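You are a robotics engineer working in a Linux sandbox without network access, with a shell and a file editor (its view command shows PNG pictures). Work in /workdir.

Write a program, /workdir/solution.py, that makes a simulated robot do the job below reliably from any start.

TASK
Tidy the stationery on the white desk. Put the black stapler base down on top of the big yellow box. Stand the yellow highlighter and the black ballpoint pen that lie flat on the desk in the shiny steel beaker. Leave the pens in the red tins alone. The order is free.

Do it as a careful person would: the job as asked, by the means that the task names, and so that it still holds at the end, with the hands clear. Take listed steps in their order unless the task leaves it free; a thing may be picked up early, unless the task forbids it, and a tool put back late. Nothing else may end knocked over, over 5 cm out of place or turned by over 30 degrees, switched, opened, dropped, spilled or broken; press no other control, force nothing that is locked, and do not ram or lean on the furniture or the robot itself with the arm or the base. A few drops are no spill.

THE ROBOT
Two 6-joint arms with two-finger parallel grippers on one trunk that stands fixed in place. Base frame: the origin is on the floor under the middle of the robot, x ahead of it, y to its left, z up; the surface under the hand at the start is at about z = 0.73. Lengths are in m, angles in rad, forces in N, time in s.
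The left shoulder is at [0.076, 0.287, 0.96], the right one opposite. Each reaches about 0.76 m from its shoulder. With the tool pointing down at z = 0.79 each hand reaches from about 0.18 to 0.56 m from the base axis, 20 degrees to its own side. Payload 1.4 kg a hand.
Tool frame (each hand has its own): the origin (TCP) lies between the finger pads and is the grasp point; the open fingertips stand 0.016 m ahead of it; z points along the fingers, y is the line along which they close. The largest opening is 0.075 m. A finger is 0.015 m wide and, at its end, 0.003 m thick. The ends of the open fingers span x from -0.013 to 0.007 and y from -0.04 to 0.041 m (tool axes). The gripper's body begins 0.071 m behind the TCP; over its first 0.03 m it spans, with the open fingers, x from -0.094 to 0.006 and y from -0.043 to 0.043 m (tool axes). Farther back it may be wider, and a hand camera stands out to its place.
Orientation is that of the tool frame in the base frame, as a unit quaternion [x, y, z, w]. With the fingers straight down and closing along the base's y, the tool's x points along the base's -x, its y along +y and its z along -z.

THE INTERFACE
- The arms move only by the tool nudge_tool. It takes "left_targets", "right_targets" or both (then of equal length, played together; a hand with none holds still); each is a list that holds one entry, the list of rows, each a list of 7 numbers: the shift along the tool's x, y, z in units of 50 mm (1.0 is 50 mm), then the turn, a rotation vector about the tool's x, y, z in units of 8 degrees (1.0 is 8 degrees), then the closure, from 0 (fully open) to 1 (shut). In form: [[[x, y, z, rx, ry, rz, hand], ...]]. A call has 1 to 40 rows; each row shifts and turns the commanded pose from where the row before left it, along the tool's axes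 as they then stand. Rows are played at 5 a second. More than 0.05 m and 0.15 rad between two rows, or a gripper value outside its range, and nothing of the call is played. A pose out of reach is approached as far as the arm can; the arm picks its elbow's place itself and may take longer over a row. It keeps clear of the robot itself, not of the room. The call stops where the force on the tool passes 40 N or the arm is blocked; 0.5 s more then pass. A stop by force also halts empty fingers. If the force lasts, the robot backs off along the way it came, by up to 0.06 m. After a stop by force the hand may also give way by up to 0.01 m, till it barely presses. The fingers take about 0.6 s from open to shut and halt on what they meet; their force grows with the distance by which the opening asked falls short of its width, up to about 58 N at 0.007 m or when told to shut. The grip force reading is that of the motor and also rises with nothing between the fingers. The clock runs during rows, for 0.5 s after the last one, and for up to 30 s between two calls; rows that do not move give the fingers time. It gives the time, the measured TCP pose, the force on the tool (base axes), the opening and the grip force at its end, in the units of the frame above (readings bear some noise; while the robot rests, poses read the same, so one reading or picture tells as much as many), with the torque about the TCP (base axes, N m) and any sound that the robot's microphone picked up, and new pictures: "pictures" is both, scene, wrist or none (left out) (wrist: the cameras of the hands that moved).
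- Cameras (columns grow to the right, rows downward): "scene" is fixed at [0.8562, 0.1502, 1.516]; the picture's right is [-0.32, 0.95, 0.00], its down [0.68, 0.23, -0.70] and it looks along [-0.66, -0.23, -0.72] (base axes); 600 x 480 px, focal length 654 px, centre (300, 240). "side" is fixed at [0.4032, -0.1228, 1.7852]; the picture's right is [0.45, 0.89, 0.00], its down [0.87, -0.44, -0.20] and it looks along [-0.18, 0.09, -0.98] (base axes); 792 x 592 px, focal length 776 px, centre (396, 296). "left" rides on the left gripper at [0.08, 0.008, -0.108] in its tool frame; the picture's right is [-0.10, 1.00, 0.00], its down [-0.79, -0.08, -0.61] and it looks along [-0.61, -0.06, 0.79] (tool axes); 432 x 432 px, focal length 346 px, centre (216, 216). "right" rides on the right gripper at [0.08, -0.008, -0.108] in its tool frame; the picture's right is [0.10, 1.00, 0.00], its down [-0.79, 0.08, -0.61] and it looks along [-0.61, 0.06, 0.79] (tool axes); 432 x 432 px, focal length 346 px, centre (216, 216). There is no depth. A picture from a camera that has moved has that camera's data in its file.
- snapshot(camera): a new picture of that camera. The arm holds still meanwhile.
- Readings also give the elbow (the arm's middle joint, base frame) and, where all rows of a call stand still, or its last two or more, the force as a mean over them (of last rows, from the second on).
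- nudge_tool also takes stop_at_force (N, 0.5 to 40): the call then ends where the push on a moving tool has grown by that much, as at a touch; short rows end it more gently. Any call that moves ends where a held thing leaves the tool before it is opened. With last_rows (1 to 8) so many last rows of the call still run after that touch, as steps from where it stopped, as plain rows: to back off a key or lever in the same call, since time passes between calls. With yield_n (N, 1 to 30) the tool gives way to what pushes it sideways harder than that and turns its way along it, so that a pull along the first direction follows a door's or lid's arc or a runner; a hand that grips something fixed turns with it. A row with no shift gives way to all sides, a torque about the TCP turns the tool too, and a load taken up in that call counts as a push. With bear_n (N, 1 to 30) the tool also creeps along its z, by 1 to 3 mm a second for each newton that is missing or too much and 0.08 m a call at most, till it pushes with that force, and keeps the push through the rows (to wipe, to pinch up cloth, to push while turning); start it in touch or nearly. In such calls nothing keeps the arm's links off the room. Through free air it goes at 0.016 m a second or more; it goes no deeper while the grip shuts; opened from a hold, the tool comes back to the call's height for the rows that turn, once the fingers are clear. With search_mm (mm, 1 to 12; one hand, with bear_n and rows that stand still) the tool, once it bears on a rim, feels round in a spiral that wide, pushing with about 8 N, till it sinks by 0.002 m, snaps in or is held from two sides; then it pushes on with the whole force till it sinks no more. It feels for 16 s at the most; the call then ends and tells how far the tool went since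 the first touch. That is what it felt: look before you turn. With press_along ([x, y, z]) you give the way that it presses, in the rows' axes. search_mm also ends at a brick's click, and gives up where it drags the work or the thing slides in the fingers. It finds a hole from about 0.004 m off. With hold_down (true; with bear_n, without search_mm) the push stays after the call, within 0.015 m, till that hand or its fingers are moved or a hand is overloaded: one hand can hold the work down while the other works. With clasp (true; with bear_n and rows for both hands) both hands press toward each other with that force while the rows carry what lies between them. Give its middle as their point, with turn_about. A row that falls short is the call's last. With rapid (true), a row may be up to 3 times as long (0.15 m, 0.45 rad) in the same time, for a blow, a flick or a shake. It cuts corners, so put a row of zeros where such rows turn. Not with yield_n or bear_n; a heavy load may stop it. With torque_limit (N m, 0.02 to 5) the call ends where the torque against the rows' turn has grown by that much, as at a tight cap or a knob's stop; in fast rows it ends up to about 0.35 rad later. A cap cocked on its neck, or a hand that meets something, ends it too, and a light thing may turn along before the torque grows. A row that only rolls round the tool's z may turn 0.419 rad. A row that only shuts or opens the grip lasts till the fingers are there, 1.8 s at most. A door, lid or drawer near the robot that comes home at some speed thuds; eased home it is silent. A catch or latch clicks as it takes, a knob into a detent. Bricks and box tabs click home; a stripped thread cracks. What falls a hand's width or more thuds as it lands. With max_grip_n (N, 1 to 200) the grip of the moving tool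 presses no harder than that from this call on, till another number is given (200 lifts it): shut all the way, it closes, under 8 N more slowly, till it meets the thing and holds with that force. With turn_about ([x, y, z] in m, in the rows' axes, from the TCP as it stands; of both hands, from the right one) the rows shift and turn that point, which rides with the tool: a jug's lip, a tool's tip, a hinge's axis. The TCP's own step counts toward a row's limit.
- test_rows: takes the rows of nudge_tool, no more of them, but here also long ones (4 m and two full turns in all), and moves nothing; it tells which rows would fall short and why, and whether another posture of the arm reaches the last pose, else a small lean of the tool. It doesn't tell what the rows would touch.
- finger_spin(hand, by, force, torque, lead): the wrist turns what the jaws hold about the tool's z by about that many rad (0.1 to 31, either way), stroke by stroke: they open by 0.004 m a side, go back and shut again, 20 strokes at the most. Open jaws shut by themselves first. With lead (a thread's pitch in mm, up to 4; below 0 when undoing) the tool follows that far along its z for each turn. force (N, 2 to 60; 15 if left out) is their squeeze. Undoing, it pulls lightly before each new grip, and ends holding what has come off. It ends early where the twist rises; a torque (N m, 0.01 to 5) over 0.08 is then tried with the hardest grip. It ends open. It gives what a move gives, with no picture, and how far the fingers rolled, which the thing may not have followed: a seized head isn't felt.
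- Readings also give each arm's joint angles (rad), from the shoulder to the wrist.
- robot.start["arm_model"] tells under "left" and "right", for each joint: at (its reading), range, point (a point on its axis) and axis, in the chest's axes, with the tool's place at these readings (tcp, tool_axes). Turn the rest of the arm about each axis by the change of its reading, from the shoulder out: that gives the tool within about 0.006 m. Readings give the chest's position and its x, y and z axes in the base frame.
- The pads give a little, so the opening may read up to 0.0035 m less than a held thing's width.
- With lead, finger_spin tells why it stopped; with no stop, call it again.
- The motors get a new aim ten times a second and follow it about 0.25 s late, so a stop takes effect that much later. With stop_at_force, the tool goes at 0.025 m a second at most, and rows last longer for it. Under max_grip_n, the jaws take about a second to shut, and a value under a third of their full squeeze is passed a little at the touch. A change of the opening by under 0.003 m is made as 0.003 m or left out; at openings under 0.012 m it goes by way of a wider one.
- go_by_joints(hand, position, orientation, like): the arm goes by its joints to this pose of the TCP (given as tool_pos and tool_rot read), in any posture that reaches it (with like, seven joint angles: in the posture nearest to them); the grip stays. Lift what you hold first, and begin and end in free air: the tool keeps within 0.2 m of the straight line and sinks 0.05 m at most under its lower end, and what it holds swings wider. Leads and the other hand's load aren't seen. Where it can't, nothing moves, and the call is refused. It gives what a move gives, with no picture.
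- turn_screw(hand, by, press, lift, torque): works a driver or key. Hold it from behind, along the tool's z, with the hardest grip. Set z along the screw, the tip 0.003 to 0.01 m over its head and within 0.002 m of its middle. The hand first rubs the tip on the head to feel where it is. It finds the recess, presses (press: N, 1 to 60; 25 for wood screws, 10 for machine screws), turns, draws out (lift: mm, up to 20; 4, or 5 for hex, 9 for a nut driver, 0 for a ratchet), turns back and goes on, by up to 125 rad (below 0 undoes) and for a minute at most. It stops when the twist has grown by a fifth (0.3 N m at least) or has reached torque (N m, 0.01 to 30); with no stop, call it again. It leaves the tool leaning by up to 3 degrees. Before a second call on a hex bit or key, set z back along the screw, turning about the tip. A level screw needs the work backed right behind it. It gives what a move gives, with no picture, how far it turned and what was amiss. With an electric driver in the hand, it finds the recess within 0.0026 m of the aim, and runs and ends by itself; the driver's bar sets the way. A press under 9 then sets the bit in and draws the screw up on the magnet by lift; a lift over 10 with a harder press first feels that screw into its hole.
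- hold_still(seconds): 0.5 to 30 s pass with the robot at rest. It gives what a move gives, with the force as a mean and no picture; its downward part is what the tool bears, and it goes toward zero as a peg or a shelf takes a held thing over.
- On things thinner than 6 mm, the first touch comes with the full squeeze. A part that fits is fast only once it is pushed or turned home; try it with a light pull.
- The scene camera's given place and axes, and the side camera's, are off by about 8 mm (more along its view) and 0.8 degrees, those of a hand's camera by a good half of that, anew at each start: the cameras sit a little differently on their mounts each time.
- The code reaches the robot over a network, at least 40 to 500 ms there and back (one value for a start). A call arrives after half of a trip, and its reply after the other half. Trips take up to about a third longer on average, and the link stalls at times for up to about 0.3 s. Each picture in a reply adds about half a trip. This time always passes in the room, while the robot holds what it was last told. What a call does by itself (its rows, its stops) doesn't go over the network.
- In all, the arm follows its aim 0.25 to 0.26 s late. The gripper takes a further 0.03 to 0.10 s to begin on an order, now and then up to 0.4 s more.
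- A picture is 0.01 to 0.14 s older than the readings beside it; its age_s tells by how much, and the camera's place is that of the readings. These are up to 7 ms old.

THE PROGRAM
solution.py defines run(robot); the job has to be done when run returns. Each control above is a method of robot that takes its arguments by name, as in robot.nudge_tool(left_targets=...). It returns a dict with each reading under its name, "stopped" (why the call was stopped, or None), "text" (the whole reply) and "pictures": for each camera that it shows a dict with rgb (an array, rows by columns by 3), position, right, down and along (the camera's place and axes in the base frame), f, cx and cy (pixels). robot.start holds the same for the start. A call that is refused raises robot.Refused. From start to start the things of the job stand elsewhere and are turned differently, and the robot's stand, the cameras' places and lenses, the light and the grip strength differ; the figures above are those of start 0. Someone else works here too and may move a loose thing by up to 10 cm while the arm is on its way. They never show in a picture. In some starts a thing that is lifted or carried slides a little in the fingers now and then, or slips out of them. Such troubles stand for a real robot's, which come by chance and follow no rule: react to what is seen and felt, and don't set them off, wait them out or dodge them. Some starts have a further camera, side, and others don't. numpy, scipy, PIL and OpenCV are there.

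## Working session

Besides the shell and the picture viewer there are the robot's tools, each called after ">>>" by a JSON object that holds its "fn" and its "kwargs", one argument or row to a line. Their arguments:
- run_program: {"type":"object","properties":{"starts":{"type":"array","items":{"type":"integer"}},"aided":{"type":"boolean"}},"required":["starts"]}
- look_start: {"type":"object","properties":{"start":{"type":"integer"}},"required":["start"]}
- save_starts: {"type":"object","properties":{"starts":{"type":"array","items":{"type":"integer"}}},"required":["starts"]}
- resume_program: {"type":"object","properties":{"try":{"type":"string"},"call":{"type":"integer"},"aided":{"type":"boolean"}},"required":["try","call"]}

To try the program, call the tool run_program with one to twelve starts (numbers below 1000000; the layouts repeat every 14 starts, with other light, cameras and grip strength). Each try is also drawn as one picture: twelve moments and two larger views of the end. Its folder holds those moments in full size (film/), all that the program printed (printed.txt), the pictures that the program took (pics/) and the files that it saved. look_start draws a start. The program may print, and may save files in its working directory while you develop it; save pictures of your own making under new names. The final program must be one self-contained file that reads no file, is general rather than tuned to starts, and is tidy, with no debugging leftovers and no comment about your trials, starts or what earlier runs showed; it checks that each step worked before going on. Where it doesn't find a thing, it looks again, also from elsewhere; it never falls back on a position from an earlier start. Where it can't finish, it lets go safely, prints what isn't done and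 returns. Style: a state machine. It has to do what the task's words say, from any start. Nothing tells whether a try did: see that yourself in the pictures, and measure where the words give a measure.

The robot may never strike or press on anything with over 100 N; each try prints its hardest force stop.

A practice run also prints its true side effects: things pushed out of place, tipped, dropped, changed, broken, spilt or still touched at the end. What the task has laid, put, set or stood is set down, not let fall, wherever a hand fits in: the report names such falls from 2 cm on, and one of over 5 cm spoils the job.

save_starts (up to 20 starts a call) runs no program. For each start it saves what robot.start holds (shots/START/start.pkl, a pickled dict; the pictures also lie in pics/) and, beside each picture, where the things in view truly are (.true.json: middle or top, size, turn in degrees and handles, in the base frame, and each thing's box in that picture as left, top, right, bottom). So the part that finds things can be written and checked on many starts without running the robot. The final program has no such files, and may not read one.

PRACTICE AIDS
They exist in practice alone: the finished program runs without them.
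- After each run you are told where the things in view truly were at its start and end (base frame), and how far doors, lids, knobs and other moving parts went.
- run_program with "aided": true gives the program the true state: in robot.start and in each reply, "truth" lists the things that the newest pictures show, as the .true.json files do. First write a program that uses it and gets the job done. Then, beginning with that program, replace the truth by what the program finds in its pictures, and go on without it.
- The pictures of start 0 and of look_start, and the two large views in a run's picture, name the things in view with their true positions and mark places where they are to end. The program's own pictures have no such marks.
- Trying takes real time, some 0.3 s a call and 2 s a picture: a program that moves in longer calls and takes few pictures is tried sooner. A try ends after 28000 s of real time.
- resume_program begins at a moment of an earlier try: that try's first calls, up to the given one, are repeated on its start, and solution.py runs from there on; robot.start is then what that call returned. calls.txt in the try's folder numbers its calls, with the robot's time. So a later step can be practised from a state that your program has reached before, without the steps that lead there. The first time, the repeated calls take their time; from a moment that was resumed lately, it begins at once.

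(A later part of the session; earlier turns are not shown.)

```bash
cd /workdir && cat src/p2_vision.py src/p3a_survey.py
```

```text
# ---------------------------------------------------------------------------- seeing

FIXED_SPREAD = np.r_[[0.008] * 3, [0.6 * DEGREE] * 3]
CELL = 0.002
GRID = np.stack(np.meshgrid(np.arange(0.08, 0.84, CELL), np.arange(-0.6, 0.64, CELL),
                            indexing='ij'), -1)
WITHIN_REACH = (abs(GRID[..., 0] - 0.46) < 0.26) & (abs(GRID[..., 1] - 0.02) < 0.5)


def ramp(values, zero, one):
    return np.clip((values - zero) / (one - zero), 0, 1)


def sample(image, pixels, outside=0):
    pixels = pixels.astype(np.float32)
    return cv2.remap(image, pixels[..., 0], pixels[..., 1], cv2.INTER_LINEAR, borderValue=outside)


def cell_of(points):
    cells = np.round((points[..., :2] - GRID[0, 0]) / CELL).astype(int)
    return tuple(np.moveaxis(np.clip(cells, 0, np.array(GRID.shape[:2]) - 1), -1, 0))


class Camera(NamedTuple):
    frame: Pose
    focal: float
    middle: np.ndarray

    def depth(self, points):
        return self.frame.inner(points)[..., 2]

    def project(self, points):
        local = self.frame.inner(points)
        return local[..., :2] / np.maximum(local[..., 2:], 0.01) * self.focal + self.middle


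class Rig:
    """The calibration of both arms and of the fixed cameras."""

    def __init__(self, start):
        self.arms = {name: Arm(name, start) for name in ('left', 'right')}
        self.fixed = {name: np.zeros(6) for name in start['pictures'] if name not in self.arms}

    def faults(self, name):
        return self.arms[name].faults if name in self.arms else self.fixed[name]

    def spread(self, name):
        return ARM_SPREAD if name in self.arms else FIXED_SPREAD

    def calibrate(self, name, faults):
        if name in self.arms:
            self.arms[name].calibrate(faults)
        else:
            self.fixed[name] = faults


class View:
    """A picture, with the arms' postures and openings at the time."""

    def __init__(self, rig, name, picture, postures):
        self.rig, self.name, self.postures = rig, name, postures
        axes = np.array([picture[key] for key in ('right', 'down', 'along')]).T
        self.given = Pose(np.array(picture['position']), Rotation.from_matrix(axes).as_matrix())
        if name in rig.arms:
            self.given = rig.arms[name].read_pose(postures[name][0]).inverse().then(self.given)
        self.lens = picture['f'], np.array([picture['cx'], picture['cy']]) - 0.5
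        rgb = cv2.GaussianBlur(np.asarray(picture['rgb'], np.float32), (0, 0), 0.6)
        red, green, blue = cv2.split(rgb)
        self.grey = (red + green + blue) / 3
        self.tones = {'yellow': (red + green) / 2 - blue, 'dark': -self.grey}
        self.yellow = ramp((np.minimum(red, green) - blue) / (np.maximum(red, green) + 15), 0.25, 0.4)
        self.coloured = ramp(np.ptp(rgb, axis=2) / (rgb.max(2) + 15), 0.22, 0.32)
        self.refresh()

    def mounted(self):
        """The calibrated camera in its tool's frame or, if it is fixed, in the base frame."""
        faults = self.rig.faults(self.name)[-6:]
        return Camera(Pose(self.given.at + faults[:3], about(faults[3:]) @ self.given.axes), *self.lens)

    def aimed(self):
        camera = self.mounted()
        if self.name not in self.rig.arms:
            return camera
        tool = self.rig.arms[self.name].pose(self.postures[self.name][0])
        return camera._replace(frame=tool.then(camera.frame))

    def refresh(self):
        """Brings the camera and the mask of what the robot hides up to the calibration."""
        self.camera = self.aimed()
        self.clear = np.ones(self.grey.shape, np.float32)
        for name, (joints, opening) in self.postures.items():
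            tool, capsules = self.rig.arms[name].body(joints)
            for part in (*fingers(opening), PALM):
                self.cover(self.clear, tool.outer(part), 0.003 if name == self.name else 0.01)
            if name != self.name:
                for one, other, radius in capsules:
                    self.cover(self.clear, np.array([one, other]), radius + 0.005)
        pixels = self.camera.project(np.dstack([GRID[::4, ::4], np.full(GRID[::4, ::4].shape[:2], DESK)]))
        bright = sample(cv2.blur(self.grey, (5, 5)) * self.clear, pixels)
        bright = cv2.erode(cv2.dilate(bright, np.ones((15, 15))), np.ones((9, 9)))
        self.desk_grey = cv2.resize(bright, GRID.shape[1::-1]) + 10

    def cover(self, mask, points, margin):
        """Clears the mask over the hull of these points, widened by the margin."""
        points = points[self.camera.depth(points) > 0.02]
        if len(points):
            rim = ring(margin, 0, 8) @ self.camera.frame.axes.T
            pixels = self.camera.project((points[:, None] + rim).reshape(-1, 3))
            cv2.fillConvexPoly(mask, cv2.convexHull(np.round(pixels).astype(np.int32)), 0)

    def without(self, bodies):
        """The mask of what neither the robot nor these bodies (sets of points) hide."""
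        mask = self.clear.copy()
        for points in bodies:
            self.cover(mask, points, 0.003)
        return mask

    def plan(self, height, mask):
        """The picture laid on a level plane: maps of seen, dark, yellow and other than desk."""
        pixels = self.camera.project(np.dstack([GRID, np.full(GRID.shape[:2], height)]))
        seen = (sample(mask, pixels) > 0.99).astype(np.float32)
        coloured = sample(self.coloured, pixels)
        dark = ramp(sample(self.grey, pixels) / self.desk_grey, 0.7, 0.5) * (1 - coloured) * seen
        return {'seen': seen, 'dark': dark, 'yellow': sample(self.yellow, pixels),
                'other': np.maximum(dark, coloured)}


def bulk(thing, pose):
    """The points of all that a thing hides."""
    foot = ring(0.028, -0.055) if thing is BEAKER else thing.points[:0]
    return pose.outer(np.vstack([thing.points, foot]))


def stencil(thing):
    """Groups of level points: those that show the thing, and those that show what is round it."""
    if thing is BEAKER:
        return ([half[:, :2] for half in np.split(ring(0.033, 0, 32), 2)],
                [half[:, :2] for half in np.split(ring(0.042, 0, 32), 2)])
    long, wide = thing.size[:2] / 2
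    across = np.linspace(-1, 1, 3) * max(wide - 0.007, 0.001)
    along = np.linspace(-1, 1, 18) * (long - 0.007)
    inside = [block(part, across, [0])[:, :2] for part in np.split(along, 3)]
    beside, beyond = wide + (0.02 if thing is STAPLER else 0.01), long + 0.015
    around = [block(along, [beside], [0]), block(along, [-beside], [0]),
              block([-beyond, beyond], [-beside, 0, beside], [0])]
    return inside, [group[:, :2] for group in around]


def spot(thing, view, mask, floor=DESK, where=WITHIN_REACH):
    """The likeliest poses of a thing in one picture, each with a score of up to 1."""
    heights = {BEAKER.name: [0.11], BOX.name: [0.005, 0.045], STAPLER.name: [0.003, 0.04]}.get(
        thing.name, [thing.size[2] / 2])
    plans = [view.plan(floor + height, mask) for height in heights]
    maps = {key: np.min([plan[key] for plan in plans], 0) for key in plans[0]}
    if thing is STAPLER:
        maps['dark'] = cv2.morphologyEx(maps['dark'], cv2.MORPH_CLOSE, np.ones((7, 7)))
    own = 'other' if thing is BEAKER else thing.tone
    foreign = 'other' if thing is BALLPOINT and floor == DESK else own
    seen = maps['seen']
    match, apart = seen * (2 * maps[own] - 1), seen * (1 - 2 * maps[foreign])
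    cells = np.flatnonzero(where & WITHIN_REACH & (seen > 0 if thing is BEAKER else match > 0))
    if not len(cells):
        return []
    inside, around = stencil(thing)
    yaws = np.arange(0, np.pi, 5 * DEGREE) if thing is not BEAKER else np.arange(4) * np.pi / 4
    scores = []
    for yaw in yaws:
        parts = []
        for evidence, groups in ((match, inside), (apart, around)):
            for group in groups:
                steps = np.round(group @ about_z(yaw)[:2, :2].T / CELL).astype(int) @ [GRID.shape[1], 1]
                parts.append(evidence.ravel()[steps[:, None] + cells].mean(0))
        scores.append(0.7 * np.mean(parts, 0) + 0.3 * np.min(parts, 0))
    best, yaw = np.max(scores, 0), yaws[np.argmax(scores, 0)]
    places = GRID.reshape(-1, 2)[cells]
    found = []
    while len(found) < 3 and best.max() > 0.15:
        k = best.argmax()
        found.append((best[k], thing.lying(*places[k], yaw[k], floor)))
        best[length(places - places[k]) < 0.04] = -1
    return found


class Outline(NamedTuple):
    """Points of a thing's outline, and for each the line in the picture on which it was seen."""
    points: np.ndarray
    normals: np.ndarray
    offsets: np.ndarray
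    in_sight: float
    found: float

    def errors(self, camera, pose):
        return np.sum(camera.project(pose.outer(self.points)) * self.normals, 1) - self.offsets


def trace(thing, pose, view, mask, reach, count=72):
    """Looks for the thing's edge across its expected outline, up to `reach` to either side."""
    camera = view.camera
    if camera.depth(pose.outer(thing.points)).min() < 0.03:
        return Outline(np.zeros((0, 3)), np.zeros((0, 2)), np.zeros(0), 0, 0)
    corners = camera.project(pose.outer(thing.points))
    hull = cv2.convexHull(corners.astype(np.float32), returnPoints=False)[:, 0]
    ahead = np.roll(hull, -1)
    sides = corners[ahead] - corners[hull]
    normals = sides[:, ::-1] * [1, -1] / length(sides)[:, None]
    bends = np.arccos(np.clip(np.sum(np.roll(normals, 1, 0) * np.roll(normals, -1, 0), 1), -1, 1))
    shares = length(sides) / length(sides).sum() + 0.02 * bends
    marks = np.interp((np.arange(count) + 0.5) / count, np.r_[0, shares.cumsum()] / shares.sum(),
                      np.arange(len(hull) + 1))
    side, part = marks.astype(int), marks[:, None] % 1
    points = thing.points[hull[side]] * (1 - part) + thing.points[ahead[side]] * part
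    normals, pixels = normals[side], camera.project(pose.outer(points))

    span = max(2, int(reach * camera.focal / camera.depth(pose.at)))
    steps = np.arange(-span - 2, span + 3)
    probes = pixels[:, None] + normals[:, None] * steps[:, None]
    tone, grey, clear = (sample(image, probes) for image in (view.tones[thing.tone], view.grey, mask))
    fall = tone[:, :-2] - tone[:, 2:]
    clear = (clear[:, :-2] > 0.99) & (clear[:, 2:] > 0.99)
    strong = clear & (fall > 0.14 * (grey[:, 2:] + 20))
    peaks = strong[:, 1:-1] & (fall[:, 1:-1] >= fall[:, :-2]) & (fall[:, 1:-1] > fall[:, 2:])
    merit = peaks * fall[:, 1:-1] * np.exp(-(steps[2:-2] / span) ** 2)
    rows = np.flatnonzero(merit.max(1) > 0)
    k = merit[rows].argmax(1) + 1
    before, peak, after = (fall[rows, k + step] for step in (-1, 0, 1))
    edge = steps[k + 1] + 0.5 * (before - after) / (before + after - 2 * peak)
    return Outline(points[rows], normals[rows], np.sum(pixels[rows] * normals[rows], 1) + edge,
                   clear[:, span + 1].mean(), np.sum(abs(edge) < 0.6 * span + 0.5) / count)


class Fit(NamedTuple):
    pose: Pose
    in_sight: float
    found: float

    @property
    def quality(self):
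        return self.found / (self.in_sight + 0.05)

    @property
    def evidence(self):
        return self.found - 0.5 * self.in_sight

    @property
    def sure(self):
        return self.quality > 0.68 and self.in_sight > 0.35


def fit(thing, pose, sights, move=Pose.slid, spread=(0.02, 0.02, 0.3)):
    """Moves a thing till its outline fits the pictures; `sights` pairs views with masks."""
    step = np.zeros(len(spread))
    for reach in (0.01, 0.006, 0.003):
        outlines = [(view.camera, trace(thing, move(pose, step), view, mask, reach))
                    for view, mask in sights]
        step = solve(lambda trial: np.concatenate([line.errors(camera, move(pose, trial))
                                                   for camera, line in outlines]),
                     step, np.array(spread), reach * 250, rounds=3)
    pose = move(pose, step)
    outlines = [trace(thing, pose, view, mask, 0.003) for view, mask in sights]
    return Fit(pose, sum(line.in_sight for line in outlines), sum(line.found for line in outlines))


def fit_either_way(thing, pose, sights):
    """Like fit, also trying the thing turned end for end."""
    turns = (0,) if thing is BOX or thing is BEAKER else (0, np.pi)
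    return max((fit(thing, pose.slid([0, 0, turn]), sights) for turn in turns),
               key=lambda result: result.found)


# ---------------------------------------------------------------------------- calibrating

FINGERTIPS = np.array([[0.0051, side * 0.0397, 0.0143] for side in (1, -1)])


def see_fingertips(views):
    """The pixels at which these pictures of one hand's camera show its open fingertips."""
    camera = Camera(views[0].given, *views[0].lens)
    mean = np.mean([np.minimum(view.grey / np.percentile(view.grey[:200], 75), 1) for view in views], 0)
    tips = []
    for finger in fingers(FULL_OPENING):
        tip = camera.project(finger[[2, 3]].mean(0))
        corner = np.round(tip).astype(int) - [20, 10]
        wedge = np.full((40, 40), 255, np.uint8)
        outline = np.round((camera.project(finger[:8]) - corner) * 16).astype(np.int32)
        cv2.fillConvexPoly(wedge, cv2.convexHull(outline), 0, cv2.LINE_AA, 4)
        near = cv2.getRectSubPix(mean.astype(np.float32), (140, 140), tuple(corner + 19.5))
        match = cv2.matchTemplate(near, wedge.astype(np.float32), cv2.TM_CCOEFF_NORMED)
        best = cv2.minMaxLoc(cv2.resize(match, None, fx=5, fy=5, interpolation=cv2.INTER_CUBIC))[3]
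        tips.append(tip + (np.array(best) - 2) / 5 - 50)
    return np.array(tips)


def agreeing(thing, sights, floor=DESK, where=WITHIN_REACH):
    """Looks for a thing in each picture. Gives the finds that agree best: (worth, view, pose)."""
    finds = []
    for view, mask in sights:
        for score, pose in spot(thing, view, mask, floor, where):
            result = fit_either_way(thing, pose, [(view, mask)])
            finds.append((score + result.quality, view, result.pose))
    finds.sort(key=lambda find: -find[0])
    groups = [[]]
    for _, _, middle in finds:
        group = {}
        for worth, view, pose in finds:
            parallel = thing is BEAKER or abs(pose.axes[:, 0] @ middle.axes[:, 0]) > 0.95
            if worth > 1 and parallel and length(pose.at - middle.at) < 0.07:
                group.setdefault(view, (worth, view, pose))
        groups.append(list(group.values()))
    return max(groups, key=lambda group: sum((worth - 1) ** 2 for worth, _, _ in group[:4]))


def adjust(rig, poses, outlines, tips, tolerance):
    """Calibrates the rig and moves the things till all outlines and fingertips fit."""
    parts = [*rig.arms, *rig.fixed]
    spreads = [rig.spread(part) for part in parts] + [np.array([0.05, 0.05, 0.3])] * len(poses)
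    cuts = np.cumsum([len(spread) for spread in spreads])[:-1]
    views = list(dict.fromkeys(view for view, _, _ in outlines))

    def apply(guess):
        values = np.split(guess, cuts)
        for part, faults in zip(parts, values):
            rig.calibrate(part, faults)
        return {name: pose.slid(step) for (name, pose), step in zip(poses.items(), values[len(parts):])}

    def errors(guess):
        moved = apply(guess)
        cameras = {view: view.aimed() for view in views}
        return np.concatenate(
            [line.errors(cameras[view], moved[name]) for view, name, line in outlines]
            + [np.tile((view.mounted().project(FINGERTIPS) - seen).ravel(), 20) for view, seen in tips])

    start = np.concatenate([rig.faults(part) for part in parts] + [np.zeros(3 * len(poses))])
    return apply(solve(errors, start, np.concatenate(spreads), tolerance, rounds=3, trust=0.05))


def sights_of(thing, views, poses, below=DESK):
    """The views, each masked where the robot or other things, but those below, may hide this one."""
    others = [bulk(THINGS[name], pose) for name, pose in poses.items()
              if name != thing.name and not (name == BOX.name and below >= BOX_TOP)]
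    return [(view, view.without(others)) for view in views]


def calibrate(rig, views):
    """Finds the things in the survey's pictures and calibrates the rig on them."""
    poses, outlines = {}, []
    for name, thing in THINGS.items():
        sights = dict(sights_of(thing, views, {}))
        group = agreeing(thing, list(sights.items()))
        if group:
            poses[name] = group[0][2]
        for _, view, pose in group:
            if pose.axes[:, 0] @ poses[name].axes[:, 0] < 0:
                pose = fit(thing, pose.slid([0, 0, np.pi]), [(view, sights[view])]).pose
            if thing is BEAKER:
                pose = Pose(pose.at, poses[name].axes)
            outlines.append((view, name, trace(thing, pose, view, sights[view], 0.003)))
    tips = []
    for hand in rig.arms:
        own = [view for view in views if view.name == hand]
        tips.append((own[0], see_fingertips(own)))
    for tolerance in (30, 8, 2):
        poses = adjust(rig, poses, outlines, tips, tolerance)
    for reach in (0.006, 0.003):
        for view in views:
            view.refresh()
        outlines = []
        for name in poses:
            sights = sights_of(THINGS[name], views, poses)
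            poses[name] = fit_either_way(THINGS[name], poses[name], sights).pose
            outlines += [(view, name, trace(THINGS[name], poses[name], view, mask, reach))
                         for view, mask in sights]
        poses = adjust(rig, poses, outlines, tips, 1)
    for view in views:
        view.refresh()
    return poses
```

```bash
cd /workdir && cat src/p3b_finding.py src/p4_planning.py
```

```text
# ---------------------------------------------------------------------------- finding again

def over(box):
    """The cells of the grid that lie over the box."""
    return np.all(abs((GRID - box.at[:2]) @ box.axes[:2, :2]) < BOX.size[:2] / 2, -1)


def on_side(pose, side):
    """The stapler rolled over onto one of its sides."""
    return Pose(pose.at - UP * (STAPLER.size[2] - STAPLER.size[1]) / 2, pose.axes @ about_x(side * np.pi / 2))


def refit(thing, pose, views, poses):
    """Fits a thing near the pose where it is expected."""
    return fit(thing, pose, sights_of(thing, views, poses, below=pose.at[2]))


def locate(thing, views, poses):
    """The best fit for a thing that lies on the desk or on the box; None without any."""
    results = [refit(thing, poses[thing.name], views, poses)] if thing.name in poses else []
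    floors = [(DESK, WITHIN_REACH)]
    if thing in (STAPLER, BALLPOINT) and BOX.name in poses:
        floors.append((BOX_TOP, over(poses[BOX.name])))
    for floor, where in floors:
        sights = sights_of(thing, views, poses, below=floor)
        for _, _, pose in agreeing(thing, sights, floor, where)[:2]:
            guesses = [pose, on_side(pose, 1), on_side(pose, -1)] if thing is STAPLER else [pose]
            results += [fit_either_way(thing, guess, sights) for guess in guesses]
    return max(results, key=lambda result: result.evidence, default=None)


def find_standing(pen, beaker, views):
    """How clearly the views show a pen standing in the beaker (0 to 1), and its pose."""
    mouths = np.vstack([ring(radius, BEAKER_RIM, count) for radius, count in
                        ((0, 1), (0.007, 8), (0.014, 16), (0.02, 24), (0.026, 36), (0.031, 48))])
    feet = np.vstack([ring(0, BEAKER_FLOOR, 1), ring(0.011, BEAKER_FLOOR, 6), ring(0.021, BEAKER_FLOOR, 12)])
    mouths, feet = (np.array(points) + beaker.at * [1, 1, 0] for points in zip(*product(mouths, feet)))
    ways = (mouths - feet) / length(mouths - feet)[:, None]
    marks = pen.size[0] - np.linspace(0.005, 0.045 if pen is HIGHLIGHTER else 0.028, 8)
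    points = feet[:, None] + ways[:, None] * marks[:, None]
    scores = []
    for view in views:
        eye = view.camera.frame.at
        across = np.cross(ways, points[:, 0] - eye)
        across = (across / length(across)[:, None] * (pen.size[1] / 2 + 0.004))[:, None]
        middle, *sides = (view.camera.project(points + side * across) for side in (0, 1, -1))
        tone = view.tones[pen.tone]
        ridge = sample(tone, middle) - np.max([sample(tone, pixels) for pixels in sides], 0)
        ridge /= np.mean([sample(view.grey, pixels) for pixels in sides], 0) + 30
        crossing = points + (eye - points) * (BEAKER_RIM - points[..., 2:]) / (eye[2] - points[..., 2:])
        in_sight = (points[..., 2] > BEAKER_RIM) | (length(crossing[..., :2] - beaker.at[:2]) < 0.035)
        scores.append(np.mean(in_sight * sample(view.clear, middle) * ramp(ridge, 0.03, 0.3), 1))
    best = np.sum(scores, 0).argmax()
    way = ways[best]
    axes = about_z(heading(way)) @ about_y(-np.arcsin(way[2]))
    return np.max(scores, 0)[best], Pose(feet[best] + way * pen.size[0] / 2, axes)


def pinched(held):
    """A thing's pose in the tool frame once the closing fingers have lined it up between them."""
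    along = held.axes[:, 0] * [1, 0, 1] / length(held.axes[:, 0] * [1, 0, 1])
    across = np.cross(held.axes[:, 0], along)
    return Pose(held.at * [1, 0, 1], about(across) @ held.axes)


def fit_held(thing, tool, held, views):
    """Where a held thing sits in the tool frame, now that it may have slid between the fingers."""
    def slide(pose, step):
        moved = Pose(np.array([step[0], 0, step[1]]), about_y(step[2]))
        return tool.then(moved).then(tool.inverse()).then(pose)

    sights = [(view, view.clear) for view in views]
    same = fit(thing, tool.then(held), sights, slide, (0.004, 0.004, 0.05))
    steps = product((-0.015, 0, 0.015), (0.003,), np.arange(-1.2, 1.21, 0.15))
    best = max((fit(thing, slide(tool.then(held), step), sights, slide, (0.01, 0.01, 0.1)) for step in steps),
               key=lambda result: result.evidence)
    print('  held', [(tool.inverse().then(r.pose).at.round(3), round(r.in_sight, 2), round(r.quality, 2)) for r in (same, best)], held.at.round(3))
    if best.sure and best.evidence > same.evidence + 0.12:
        return tool.inverse().then(best.pose)
    return tool.inverse().then(same.pose) if same.sure else held


def compare(thing, before, now):
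    """The new pose, if need be turned end for end like the old one, and how far the ends moved."""
    if thing is BEAKER:
        now = Pose(now.at, before.axes)
    elif now.axes[:, 0] @ before.axes[:, 0] < 0:
        now = now.slid([0, 0, np.pi])
    ends = np.outer([-0.5, 0.5], [thing.size[0], 0, 0])
    return now, length(now.outer(ends) - before.outer(ends)).max()


# ---------------------------------------------------------------------------- planning

PEN_INSET = 0.017
PEN_OPENING = 0.034
PEN_RELEASE = 0.012
HOVER = 0.08
FAR_LIMIT = 0.71
WORST_COST = 25
WELL_SEEN = np.array([-0.045, 0, 0.14])
TRUNK = Pose(np.array([0, 0, 0.88]), np.eye(3)), np.array([0.33, 0.9, 0.09])


def goal_of(thing):
    return BOX if thing is STAPLER else BEAKER


def from_block(pose, size, points):
    """How far the points are outside a block; below zero inside it."""
    beyond = abs(pose.inner(points)) - size / 2
    return length(np.maximum(beyond, 0)) + np.minimum(beyond.max(1), 0)


def from_beaker(pose, points):
    """How far the points are from the beaker's wall, inside or outside it."""
    wall = np.interp(points[:, 2], [DESK, BEAKER_RIM], [0.028, 0.037])
    return np.hypot(length(points[:, :2] - pose.at[:2]) - wall,
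                    np.maximum(points[:, 2] - BEAKER_RIM, 0)) - 0.001


def balls_along(one, other, radius, count):
    return np.c_[np.linspace(one, other, count), np.full(count, radius)]


def carried(pose, balls):
    return np.c_[pose.outer(balls[:, :3]), balls[:, 3]]


@lru_cache
def gripper_balls(opening):
    """The gripper as balls (x, y, z, radius) in the tool frame."""
    levels = np.r_[0.016:-0.076:-0.007]
    back, thick = (np.interp(levels, [-0.058, -0.01, 0.016], values)
                   for values in ([-0.092, -0.03, -0.013], [0.02, 0.008, 0.003]))
    finger = np.vstack([block(np.linspace(x, 0.007, int(-x / 0.012) + 2), (0, y), (z,))
                        for x, y, z in zip(back, thick, levels)]) + [0, opening / 2, 0]
    points = np.vstack([finger, finger * [1, -1, 1]])
    palm = block(np.linspace(-0.079, -0.009, 4), np.linspace(-0.035, 0.035, 4), [-0.086])
    camera = block([-0.01, 0.01], [-0.015, 0.015], [-0.01, 0.01]) + HAND_CAMERA
    return np.vstack([np.c_[part, np.full(len(part), radius)]
                      for part, radius in ((points, 0), (palm, 0.018), (camera, 0.014))])


def thing_balls(thing):
    """A thing as balls in its own frame."""
    if thing is STAPLER:
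        return np.vstack([balls_along([-0.06, 0, z], [0.06, 0, z], 0.02, 7) for z in (-0.009, 0.011)])
    end = [(thing.size[0] - thing.size[1]) / 2, 0, 0]
    return balls_along(np.negative(end), end, thing.size[1] / 2, 14)


def arm_balls(arm, joints, opening):
    tool, capsules = arm.body(joints)
    return np.vstack([carried(tool, gripper_balls(round(opening, 3))),
                      *[balls_along(*capsule, 4) for capsule in capsules[1:]]])


def shortfall(value, wanted):
    """A cost that begins where the value falls below the wanted one and is 4 at zero."""
    return 4 * max(0, 1 - value / wanted) ** 2


class Desk:
    """What is known of the desk: the things' poses, and where other things lie in the way."""

    def __init__(self, poses, views):
        self.poses = poses
        bodies = [bulk(THINGS[name], pose) for name, pose in poses.items()]
        plans = [view.plan(DESK + 0.005, view.without(bodies)) for view in views]
        seen = sum(plan['seen'] for plan in plans)
        bare = sum(plan['seen'] * (1 - plan['other']) for plan in plans)
        taken = (bare < 0.4 * seen).astype(np.uint8)
        taken = cv2.morphologyEx(taken, cv2.MORPH_CLOSE, np.ones((7, 7)))
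        floor = (taken[:, abs(GRID[0, :, 1]) < 0.25].mean(1) > 0.6) & (GRID[:, 0, 0] < 0.45)
        taken[:np.flatnonzero(floor).max(initial=0) + 6] = 0
        places = np.c_[GRID.reshape(-1, 2), np.full(taken.size, DESK)]
        shaded = np.any([from_block(pose, THINGS[name].size, places) < 0.022
                         for name, pose in poses.items()], 0)
        _, blobs = cv2.connectedComponents(cv2.morphologyEx(taken, cv2.MORPH_OPEN, np.ones((3, 3))))
        solid = np.bincount(blobs.ravel(), ~shaded & (blobs.ravel() > 0)) > 20
        taken = solid[blobs].astype(np.uint8)
        self.gap = CELL * cv2.distanceTransform(1 - taken, cv2.DIST_L2, 5)
        depth = CELL * cv2.distanceTransform(taken, cv2.DIST_L2, 5)
        self.clutter = DESK + np.minimum(0.04, 0.017 + 0.6 * depth)

    def supposing(self, poses):
        """The same desk with other poses of the things."""
        other = copy(self)
        other.poses = poses
        return other

    def done(self, thing):
        """Whether a pen stands in the beaker, or the stapler on its base on the box."""
        pose, goal = self.poses.get(thing.name), self.poses.get(goal_of(thing).name)
        if pose is None or goal is None:
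            return False
        if thing in PENS:
            return abs(pose.axes[2, 0]) > 0.7 and length(pose.at[:2] - goal.at[:2]) < 0.03
        return pose.axes[2, 2] > 0.9 and pose.at[2] > BOX_TOP and length(pose.at[:2] - goal.at[:2]) < 0.025

    def room(self, balls, ignore=()):
        """The least distance between these balls and anything on or round the desk."""
        points, cells = balls[:, :3], cell_of(balls)
        gaps = [np.maximum(self.gap[cells], points[:, 2] - self.clutter[cells]),
                points[:, 2] - DESK + 0.015, FAR_LIMIT - points[:, 0], from_block(*TRUNK, points)]
        for name, pose in self.poses.items():
            if name not in ignore:
                gaps.append(from_beaker(pose, points) if name == BEAKER.name
                            else from_block(pose, THINGS[name].size, points))
        return np.min(np.min(gaps, 0) - balls[:, 3])


class Stop(NamedTuple):
    """Where a tool takes or leaves a thing, how far above that it hovers, and what that costs."""
    cost: float
    tool: Pose
    rise: float

    @property
    def hover(self):
        return self.tool.shifted(UP * self.rise)


def reach_cost(arm, tool, rise):
    """What it costs to reach a pose and the one above it; infinite where the arm can't."""
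    leeway = min(arm.leeway(arm.joints(tool.shifted(UP * height))) for height in (0, rise))
    return shortfall(leeway, 0.2) if leeway > 0.02 else np.inf


def stapler_grasps(pose):
    """Tool poses that take the stapler by its sides, with their costs."""
    for turn, tilt, roll, along in product((0, np.pi), range(-30, 31, 10), (0, -7, 7), (0, -0.015, 0.015)):
        axes = (about_z(heading(pose.axes[:, 0]) + turn) @ about_x(roll * DEGREE)
                @ about_y(tilt * DEGREE) @ FINGERS_DOWN)
        at = pose.at + pose.axes[:, 0] * (along + 0.003) + UP * 0.004
        yield (tilt / 25) ** 2 + (roll / 6) ** 2 + (along / 0.015) ** 2, Pose(at, axes)


def pen_grasps(thing, pose):
    """Tool poses that take a pen near one end, fingertips on the desk, with their costs."""
    tips = np.vstack([finger[:4] for finger in fingers(thing.size[1])])
    floor = pose.at[2] - thing.size[2] / 2
    for end, side, tilt, roll in product((1, -1), (1, -1), (0, 9, 18, 27, 35), range(-21, 22, 7)):
        if side == 1 and tilt > 30:
            continue
        frame = about_z(heading(-end * pose.axes[:, 0])) @ about_x(roll * DEGREE)
        axes = frame @ about_y(-tilt * DEGREE) @ np.diag([side, -side, -1])
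        offsets = tips @ axes.T
        pinch = np.average(offsets, 0, np.exp(-offsets[:, 2] / 0.005)) @ frame[:, 0]
        inset = PEN_INSET + (0.008 if end < 0 else 0)
        at = pose.at - frame[:, 0] * (thing.size[0] / 2 - inset + pinch)
        at += frame[:, 2] * (floor - at[2] - offsets[:, 2].min()) / frame[2, 2]
        yield (roll / 12) ** 2 + (tilt / 45) ** 2 + 0.3 * (side < 0) + 0.5 * (end < 0), Pose(at, axes)


def stapler_stops(desk, held):
    """Ways to stand the held stapler on the middle of the box."""
    box = desk.poses[BOX.name]
    for turn, skew in product((0, np.pi), (0, -15, 15, -30, 30)):
        goal = STAPLER.lying(*box.at[:2], heading(box.axes[:, 0]) + turn + skew * DEGREE, BOX_TOP)
        yield Stop((skew / 15) ** 2, goal.then(held.inverse()), 0.03)


def pen_stops(desk, thing, held):
    """Ways to hold a pen, its long end first, just above the beaker's floor."""
    down = held.axes[:, 0] * np.sign(held.at @ held.axes[:, 0])
    foot = held.at + down * thing.size[0] / 2
    across = np.cross(down, [0, 1, 0])
    across /= length(across)
    in_tool = np.c_[down, np.cross(across, down), across]
    middle = desk.poses[BEAKER.name].at
    shared = any(desk.done(pen) for pen in PENS if pen is not thing)
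    asides = [(0, 0), *ring(0.014 if shared else 0.006, 0, 8 if shared else 4)[:, :2]]
    for azimuth, lean in product(range(0, 360, 15), (-15, -8, 0, 8, 15)):
        frame = about_z(azimuth * DEGREE) @ about_y((90 - lean) * DEGREE)
        axes = frame @ in_tool.T
        if axes[2, 2] > 0.01 - down[2]:
            continue
        for gap, aside in product((0.006, 0.012, 0.018, 0.026, 0.036), asides):
            place = np.r_[middle[:2] + aside + frame[:2, 0] * 0.04, BEAKER_FLOOR + gap]
            yield Stop((gap / 0.016) ** 2, Pose(place - axes @ foot, axes), BEAKER_RIM + 0.025 - place[2])


def plan_release(desk, arm, thing, held, joints, limit=np.inf):
    """The best stop at which to let go of a held thing, or None."""
    opening = FULL_OPENING if thing is STAPLER else thing.size[1] + PEN_RELEASE
    best = Stop(limit, None, 0)
    stops = stapler_stops(desk, held) if thing is STAPLER else pen_stops(desk, thing, held)
    for stop in sorted(stops, key=lambda stop: stop.cost):
        if stop.cost >= best.cost:
            break
        cost = stop.cost + reach_cost(arm, stop.tool, stop.rise)
        if cost >= best.cost:
            continue
        there = arm.joints(stop.tool)
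        cost += 0.15 * length(there - joints)
        if thing in PENS and cost < best.cost:
            balls = carried(stop.tool.then(held), thing_balls(thing))
            cost += shortfall(desk.room(balls, [thing.name]), 0.012)
        if cost < best.cost:
            cost += 2 * shortfall(desk.room(arm_balls(arm, there, opening), [thing.name]), 0.012)
        if cost < best.cost:
            best = stop._replace(cost=cost)
    return best if best.tool else None


def plan_grasp(desk, arms, thing):
    """The arm and the stop that are best for taking a thing and leaving it at its goal, or None."""
    pose = desk.poses[thing.name]
    opening = FULL_OPENING if thing is STAPLER else PEN_OPENING
    choices = []
    for arm in arms:
        for cost, tool in stapler_grasps(pose) if thing is STAPLER else pen_grasps(thing, pose):
            cost += reach_cost(arm, tool, HOVER)
            if cost < WORST_COST:
                room = desk.room(arm_balls(arm, arm.joints(tool), opening), [thing.name])
                choices.append((cost + 2 * shortfall(room, 0.014), arm, tool))
    best, least, tried = None, WORST_COST, []
    for cost, arm, tool in sorted(choices, key=lambda choice: choice[0]):
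        held = tool.inverse().then(pose)
        if cost >= least or any(arm is other and np.allclose(held.axes[:, 0], way, atol=0.01)
                                and length(held.at - at) < 0.008 for other, at, way in tried):
            continue
        tried.append((arm, held.at, held.axes[:, 0]))
        release = plan_release(desk, arm, thing, held, arm.joints(tool), least - cost)
        if release:
            least = cost + release.cost
            best = arm, Stop(least, tool, HOVER)
    return best


def plan_vantage(desk, arm, point):
    """A tool pose from which the hand's camera looks at a point slantwise from above, or None."""
    choices = []
    for yaw, tilt in product(range(-120, 61, 15), (-10, -20, -30)):
        axes = about_z(arm.side * yaw * DEGREE) @ about_y(tilt * DEGREE) @ FINGERS_DOWN
        tool = Pose(point - axes @ WELL_SEEN, axes)
        cost = reach_cost(arm, tool, 0) + ((yaw + 90) / 45) ** 2 + ((tilt + 20) / 20) ** 2
        if cost < WORST_COST and desk.room(arm_balls(arm, arm.joints(tool), FULL_OPENING)) > 0.03:
            choices.append((cost, tool))
    return min(choices, key=lambda choice: choice[0], default=(0, None))[1]


def plan_path(desk, arm, start, goal, opening, load=None):
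    """Postures that lead to the goal posture, over what stands in between."""
    thing, held = load or (None, None)
    best = None
    for first, second in sorted(product((0, 0.04, 0.08, 0.13, 0.18), repeat=2),
                                key=lambda lifts: lifts[0] + 2.5 * lifts[1]):
        corners = [start, arm.joints(arm.pose(start).shifted(UP * first)),
                   arm.joints(arm.pose(goal).shifted(UP * second)), goal]
        if any(lift and arm.leeway(joints) < 0.02 for lift, joints in zip((first, second), corners[1:])):
            continue
        path = np.vstack([np.linspace(one, other, int(abs(other - one).max() / 0.06) + 2)[1:]
                          for one, other in zip(corners, corners[1:])])
        rooms = []
        for joints in (start, *path):
            balls = arm_balls(arm, joints, opening)
            if thing:
                balls = np.vstack([balls, carried(arm.pose(joints).then(held), thing_balls(thing))])
            rooms.append(desk.room(balls, [thing.name] if thing else []))
        lack = min(0.022, rooms[0] - 0.002, rooms[-1] - 0.002) - min(rooms)
        if best is None or lack < best[0]:
            best = lack, path
        if lack <= 0:
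            break
    return best[1]
```

```bash
cd /workdir && cat src/p5_driving.py src/p6_job.py src/dev_footer.py
```

```text
# ---------------------------------------------------------------------------- driving

BRISK, STEADY, GENTLE, SLOW = 0.036, 0.02, 0.013, 0.008     # m a row, or 3.6 times that in rad


class Trouble(Exception):
    """A step didn't go as planned."""


class Driver:
    """Moves the arms and takes pictures, and keeps the newest readings."""

    def __init__(self, robot):
        self.robot, self.reading, self.rig = robot, robot.start, Rig(robot.start)
        self.aims = {hand: arm.read_pose(self.joints(hand)) for hand, arm in self.rig.arms.items()}
        self.asked = dict.fromkeys(self.aims, FULL_OPENING)

    def joints(self, hand):
        return np.delete(self.reading[hand + '_joint angles'], 2)

    def opening(self, hand):
        return self.reading[hand + '_width']

    def tool(self, hand):
        return self.rig.arms[hand].pose(self.joints(hand))

    def play(self, hand, aims, pace, opening=None):
        """Leads the commanded pose through these poses, which are given as the motors read."""
        if opening is not None:
            self.asked[hand] = opening
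        closure = float(np.clip(1 - self.asked[hand] / FULL_OPENING, 0, 1))
        aims = [self.aims[hand], *aims]
        spans = [max(length(other.at - one.at), length(turn_of(one.axes.T @ other.axes)) / 3.6) + 1e-6
                 for one, other in zip(aims, aims[1:])]
        marks = np.r_[0, np.cumsum(spans)]
        times = np.linspace(0, marks[-1], int(marks[-1] / pace) + 2)
        places = np.stack([np.interp(times, marks, values) for values in np.transpose([aim.at for aim in aims])], 1)
        turns = Slerp(marks, Rotation.from_matrix([aim.axes for aim in aims]))(times).as_matrix()
        poses = [Pose(*pair) for pair in zip(places, turns)]
        steps = [one.inverse().then(other) for one, other in zip(poses, poses[1:] + poses[-1:])]
        rows = [[*(step.at / 0.05).tolist(), *(turn_of(step.axes) / (8 * DEGREE)).tolist(), closure]
                for step in steps]
        for first in range(0, len(rows), 40):
            try:
                self.reading = self.robot.nudge_tool(**{hand + '_targets': [rows[first:first + 40]]})
            except self.robot.Refused as refusal:
                self.aims[hand] = poses[first]
                raise Trouble(f'a move of the {hand} hand was refused: {refusal}')
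            if self.reading['stopped'] or 'out of reach' in self.reading['text']:
                self.aims[hand] = self.rig.arms[hand].read_pose(self.joints(hand))
                raise Trouble(f"the {hand} hand was stopped: {self.reading['stopped'] or 'out of reach'}")
        self.aims[hand] = aims[-1]

    def travel(self, hand, path, pace, opening=None):
        """Goes through these postures."""
        self.play(hand, [self.rig.arms[hand].read_pose(joints) for joints in path], pace, opening)

    def ease(self, hand, goal, pace, opening=None):
        """Goes straight to a true pose, allowing for how far the arm trails its command."""
        arm, aim = self.rig.arms[hand], self.aims[hand]
        joints = arm.joints(goal)
        if joints is None:
            raise Trouble(f'the {hand} hand cannot reach its goal')
        wanted, now = arm.read_pose(joints), arm.read_pose(self.joints(hand))
        lag = aim.at - now.at
        lag *= min(1, 0.012 / (length(lag) + 1e-9))
        self.play(hand, [Pose(wanted.at + lag, aim.axes @ now.axes.T @ wanted.axes)], pace, opening)

    def grip(self, hand, opening):
        """Moves the fingers alone and waits for them."""
        self.play(hand, [self.aims[hand]], SLOW, opening)
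        self.reading = self.robot.hold_still(seconds=0.6)

    def look(self, *cameras):
        """New views from these cameras."""
        postures = {hand: (self.joints(hand), self.opening(hand)) for hand in self.rig.arms}
        return [View(self.rig, name, self.robot.snapshot(camera=name)['pictures'][name], postures)
                for name in cameras]


# ---------------------------------------------------------------------------- the job

# Poses of the left tool (x, y, z, yaw and tilt in degrees); the right one mirrors them.
PARKED = (0.21, 0.49, 0.99, 35, -5)
TOUR = [(0.46, 0.26, 0.97, 0, -8), (0.42, 0.26, 0.97, -75, 0), (0.42, 0.14, 0.94, -90, 15),
        (0.3, 0.12, 0.93, -15, -25), (0.4, 0.06, 0.96, 45, -5), (0.3, 0.06, 0.98, -10, 0),
        (0.28, 0.2, 0.99, 0, 0)]
ORDER = HIGHLIGHTER, BALLPOINT, STAPLER
MOST_GRASPS, MOST_SEARCHES, MOST_CORRECTIONS = 6, 2, 5


def station(arm, x, y, z, yaw, tilt):
    return Pose(np.array([x, y * arm.side, z]),
                about_z(yaw * DEGREE * arm.side) @ about_y(tilt * DEGREE) @ FINGERS_DOWN)


class Job:
    """The state machine: each state is a method that returns the next state."""

    def __init__(self, robot):
        self.driver = Driver(robot)
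        self.rig = self.driver.rig
        self.desk = None
        self.views = []                          # taken since the last change on the desk
        self.grasps, self.searches = Counter(), Counter()
        self.corrections = 0
        self.thing = self.arm = self.stop = None
        self.source = self.held = None           # the held thing's pose on the desk and in the tool

    # -- moving

    def go(self, arm, goal, opening=None):
        """Takes a hand, and what it holds, to a pose, clear of what is on the desk."""
        joints = arm.joints(goal)
        if joints is None:
            raise Trouble(f'the {arm.name} hand cannot reach its goal')
        load = (self.thing, self.held) if self.held and arm is self.arm else None
        path = plan_path(self.desk, arm, self.driver.joints(arm.name), joints, self.driver.opening(arm.name), load)
        self.driver.travel(arm.name, path, STEADY if load else BRISK, opening)

    def rise(self, height):
        """Lifts the working hand straight up, as far as it can go."""
        tool = self.driver.tool(self.arm.name)
        for part in (1, 0.7, 0.4):
            if self.arm.leeway(self.arm.joints(tool.shifted(UP * height * part))) > 0:
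                return self.driver.ease(self.arm.name, tool.shifted(UP * height * part), GENTLE)

    def park(self, arm):
        if length(self.driver.tool(arm.name).at - station(arm, *PARKED).at) > 0.03:
            self.go(arm, station(arm, *PARKED), FULL_OPENING)

    def tour(self, arm):
        """The hand's views of its side of the desk."""
        views = []
        for pose in TOUR:
            with suppress(Trouble):
                self.driver.play(arm.name, [station(arm, *pose)], BRISK, FULL_OPENING)
            views += self.driver.look(arm.name)
        with suppress(Trouble):
            self.driver.play(arm.name, [station(arm, *PARKED)], BRISK)
        return views

    def look_closely(self, arm, goal):
        """Adds the hand's view of the top of the box or the beaker."""
        if goal.name in self.desk.poses:
            tool = plan_vantage(self.desk, arm, self.desk.poses[goal.name].at + UP * (goal.size[2] / 2 + 0.015))
            if tool:
                self.go(arm, tool, FULL_OPENING)
                self.views += self.driver.look(arm.name)

    # -- checking

    def look(self):
        return self.driver.look(self.arm.name, *self.rig.fixed)

    def movement(self, thing, views):
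        """Notes where a thing is now and gives how far it moved; None if it is no longer there."""
        result = locate(thing, views, self.desk.poses)
        print('  movement', thing.name, result.pose.at.round(3), round(result.in_sight, 2), round(result.quality, 2))
        if not result.sure:
            return 0 if result.in_sight < 0.6 or result.quality > 0.5 else None
        self.desk.poses[thing.name], way = compare(thing, self.desk.poses[thing.name], result.pose)
        return way

    def take_stock(self, views):
        """Notes where all the things are, and forgets those that are no longer where they were."""
        poses = self.desk.poses
        for name, thing in THINGS.items():
            standing = thing in PENS and self.desk.done(thing)
            result = locate(thing, views, {key: pose for key, pose in poses.items() if not (standing and key == name)})
            print('  stock', name, result and (result.pose.at.round(3), round(result.in_sight, 2), round(result.quality, 2)))
            if result and result.sure:
                poses[name] = result.pose
            elif thing in PENS and self.grasps[thing] and BEAKER.name in poses:
                clarity, pose = find_standing(thing, poses[BEAKER.name], views)
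                print('  standing', name, round(clarity, 2), pose.at.round(3))
                if clarity > 0.55:
                    poses[name] = pose
                elif not standing:
                    poses.pop(name, None)
            elif result and result.in_sight > 0.6 and result.quality < 0.5:
                poses.pop(name, None)

    def holding(self):
        return self.thing.size[1] * 0.55 < self.driver.opening(self.arm.name) < self.thing.size[1] * 1.2 + 0.002

    def check_grip(self):
        if not self.holding():
            raise Trouble(f'the {self.thing.name} is not in the hand')

    def correct(self, state):
        """Goes back to an earlier state, but not for ever."""
        self.corrections += 1
        if self.corrections > MOST_CORRECTIONS:
            raise Trouble(f'the hand does not get in line for the {self.thing.name}')
        return state

    # -- states

    def survey(self):
        """Looks at the desk from many sides, and calibrates the arms and cameras on it."""
        for hand, arm in self.rig.arms.items():
            with suppress(Trouble):
                self.driver.play(hand, [station(arm, *PARKED)], BRISK)
        views = self.driver.look(*self.rig.fixed)
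        for arm in self.rig.arms.values():
            views += self.tour(arm)
        self.desk = Desk(calibrate(self.rig, views), views)
        return self.inspect

    def inspect(self):
        """With both hands out of the way, sees how things stand."""
        for arm in self.rig.arms.values():
            self.park(arm)
        views, self.views = self.views + self.driver.look(*self.rig.fixed), []
        self.take_stock(views)
        return self.choose

    def choose(self):
        """Picks the next thing, the hand for it and the grasp."""
        desk, arms = self.desk, self.rig.arms.values()
        for thing in ORDER:
            if desk.done(thing) or self.grasps[thing] >= MOST_GRASPS:
                continue
            if thing.name not in desk.poses or goal_of(thing).name not in desk.poses:
                if self.searches[thing] >= MOST_SEARCHES:
                    continue
                self.thing = thing
                return self.search
            plan = plan_grasp(desk, arms, thing)
            print('  plan', thing.name, plan and (plan[0].name, round(plan[1].cost, 1)))
            if plan:
                self.thing, (self.arm, self.stop) = thing, plan
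                self.grasps[thing] += 1
                self.corrections = 0
                return self.approach
        return self.finish

    def search(self):
        """Looks for what is missing with the hands' cameras."""
        self.searches[self.thing] += 1
        for arm in self.rig.arms.values():
            if self.grasps[self.thing]:
                self.look_closely(arm, goal_of(self.thing))
                self.park(arm)
            self.views += self.tour(arm)
        return self.inspect

    def approach(self):
        self.go(self.arm, self.stop.hover, FULL_OPENING)
        return self.descend

    def descend(self):
        """Goes down round the thing in stages, and before each next one sees that it's still there."""
        driver, hand, thing = self.driver, self.arm.name, self.thing
        grasp = self.desk.poses[thing.name].inverse().then(self.stop.tool)
        opening = FULL_OPENING if thing is STAPLER else PEN_OPENING
        for heights, leeway in (((), 0.015), ((0.05,), 0.008), ((0.018, 0 if thing is STAPLER else -0.003), 0.008)):
            tool = self.desk.poses[thing.name].then(grasp)
            for height in heights:
                driver.ease(hand, tool.shifted(UP * height), GENTLE if height > 0.02 else SLOW, opening)
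            way = self.movement(thing, self.look())
            if way is None:
                raise Trouble(f'the {thing.name} is no longer there')
            if way > leeway:
                self.rise(max(0.01, self.stop.hover.at[2] - driver.tool(hand).at[2]))
                return self.correct(self.aim_anew)
        print('  at grasp', ((driver.tool(hand).at - tool.at) * 1000).round(1))
        return self.take

    def aim_anew(self):
        """Plans the grasp again for a thing that has been moved."""
        plan = plan_grasp(self.desk, [self.arm], self.thing)
        if self.movement(self.thing, self.look()) != 0 and plan:
            plan = plan_grasp(self.desk, [self.arm], self.thing)
        if not plan:
            return self.inspect
        self.stop = plan[1]
        return self.approach

    def take(self):
        driver, hand = self.driver, self.arm.name
        driver.grip(hand, 0)
        print('  closed', driver.opening(hand))
        self.check_grip()
        self.source = self.desk.poses[self.thing.name]
        self.held = pinched(driver.tool(hand).inverse().then(self.source))
        self.rise(0.04)
        self.check_grip()
        return self.carry

    def carry(self):
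        """Brings the thing over its goal, and there looks at both of them again."""
        driver, hand, thing = self.driver, self.arm.name, self.thing
        self.stop = plan_release(self.desk, self.arm, thing, self.held, driver.joints(hand), WORST_COST)
        if not self.stop:
            raise Trouble(f'there is no way to put down the {thing.name}')
        self.go(self.arm, self.stop.hover)
        self.check_grip()
        views, tool = self.look(), driver.tool(hand)
        self.held = fit_held(thing, tool, self.held, views)
        self.desk.poses[thing.name] = tool.then(self.held)
        self.movement(goal_of(thing), views)
        self.stop = plan_release(self.desk, self.arm, thing, self.held, driver.joints(hand), WORST_COST)
        if (not self.stop or length(self.stop.hover.at - tool.at) > 0.03
                or length(turn_of(tool.axes.T @ self.stop.tool.axes)) > 0.3):
            return self.correct(self.carry)
        print('  release cost', round(self.stop.cost, 1), round(self.stop.rise, 3))
        return self.lower

    def lower(self):
        driver, hand, thing, stop = self.driver, self.arm.name, self.thing, self.stop
        for height in (0.014, -0.004) if thing is STAPLER else (stop.rise - 0.008, stop.rise - 0.04, 0.015, 0):
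            driver.ease(hand, stop.tool.shifted(UP * height), SLOW)
            self.check_grip()
        print('  at release', ((driver.tool(hand).at - stop.tool.at) * 1000).round(1))
        self.desk.poses[thing.name] = driver.tool(hand).then(self.held)
        if (self.movement(goal_of(thing), self.look()) or 0) > 0.015:
            self.rise(stop.rise)
            return self.correct(self.carry)
        return self.release

    def release(self):
        """Lets go, draws back, and takes a look at the result."""
        thing = self.thing
        self.held = None
        self.driver.grip(self.arm.name, FULL_OPENING if thing is STAPLER else thing.size[1] + PEN_RELEASE)
        self.rise(max(self.stop.rise, 0.07))
        self.look_closely(self.arm, goal_of(thing))
        self.park(self.arm)
        del self.desk.poses[thing.name]
        return self.inspect

    def put_back(self):
        """Lays the held thing down where it was taken from."""
        hand, tool = self.arm.name, self.source.then(self.held.inverse())
        self.go(self.arm, tool.shifted(UP * 0.04))
        for height in (0.012, -0.002):
            self.driver.ease(hand, tool.shifted(UP * height), SLOW)
        self.desk.poses[self.thing.name], self.held = self.source, None
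        return self.recover

    def recover(self):
        """After trouble, gets the working hand free and out of the way."""
        self.views = []
        if self.held and self.holding():
            self.rise(0.05 if self.thing is STAPLER else 0.1)
            return self.put_back
        if self.held:
            self.held = None
            self.desk.poses.pop(self.thing.name, None)
        if self.arm:
            self.driver.grip(self.arm.name, max(self.driver.opening(self.arm.name), self.thing.size[1]) + 0.015)
            self.rise(np.clip(0.92 - self.driver.tool(self.arm.name).at[2], 0.01, 0.1))
        return self.inspect

    def finish(self):
        for thing in ORDER:
            if not self.desk.done(thing):
                print(f'Not done: the {thing.name} is not seen {"on" if thing is STAPLER else "in"} the {goal_of(thing).name}.')


def run(robot):
    job = Job(robot)
    state, troubles = job.survey, 0
    while state:
        print(state.__name__)
        try:
            state = state()
        except Trouble as trouble:
            print(f'Trouble: {trouble}.')
            troubles += 1
            state = job.recover if troubles < 15 else job.finish


# ---- dev only
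import pickle, traceback
_run = run


class _Rec:
    def __init__(self, robot):
        self._r, self.start, self.Refused, self.log = robot, robot.start, robot.Refused, []

    def __getattr__(self, name):
        def call(**kw):
            r = getattr(self._r, name)(**kw)
            self.log.append((name, kw, r))
            return r
        return call


def run(robot):
    rec = _Rec(robot)
    import sys
    out, sys.stdout = sys.stdout, open('dev.txt', 'w')
    try:
        _run(rec)
    except Exception:
        traceback.print_exc(file=sys.stdout)
    finally:
        sys.stdout.close()
        sys.stdout = out
        pickle.dump((robot.start, rec.log), open('rec.pkl', 'wb'))
```

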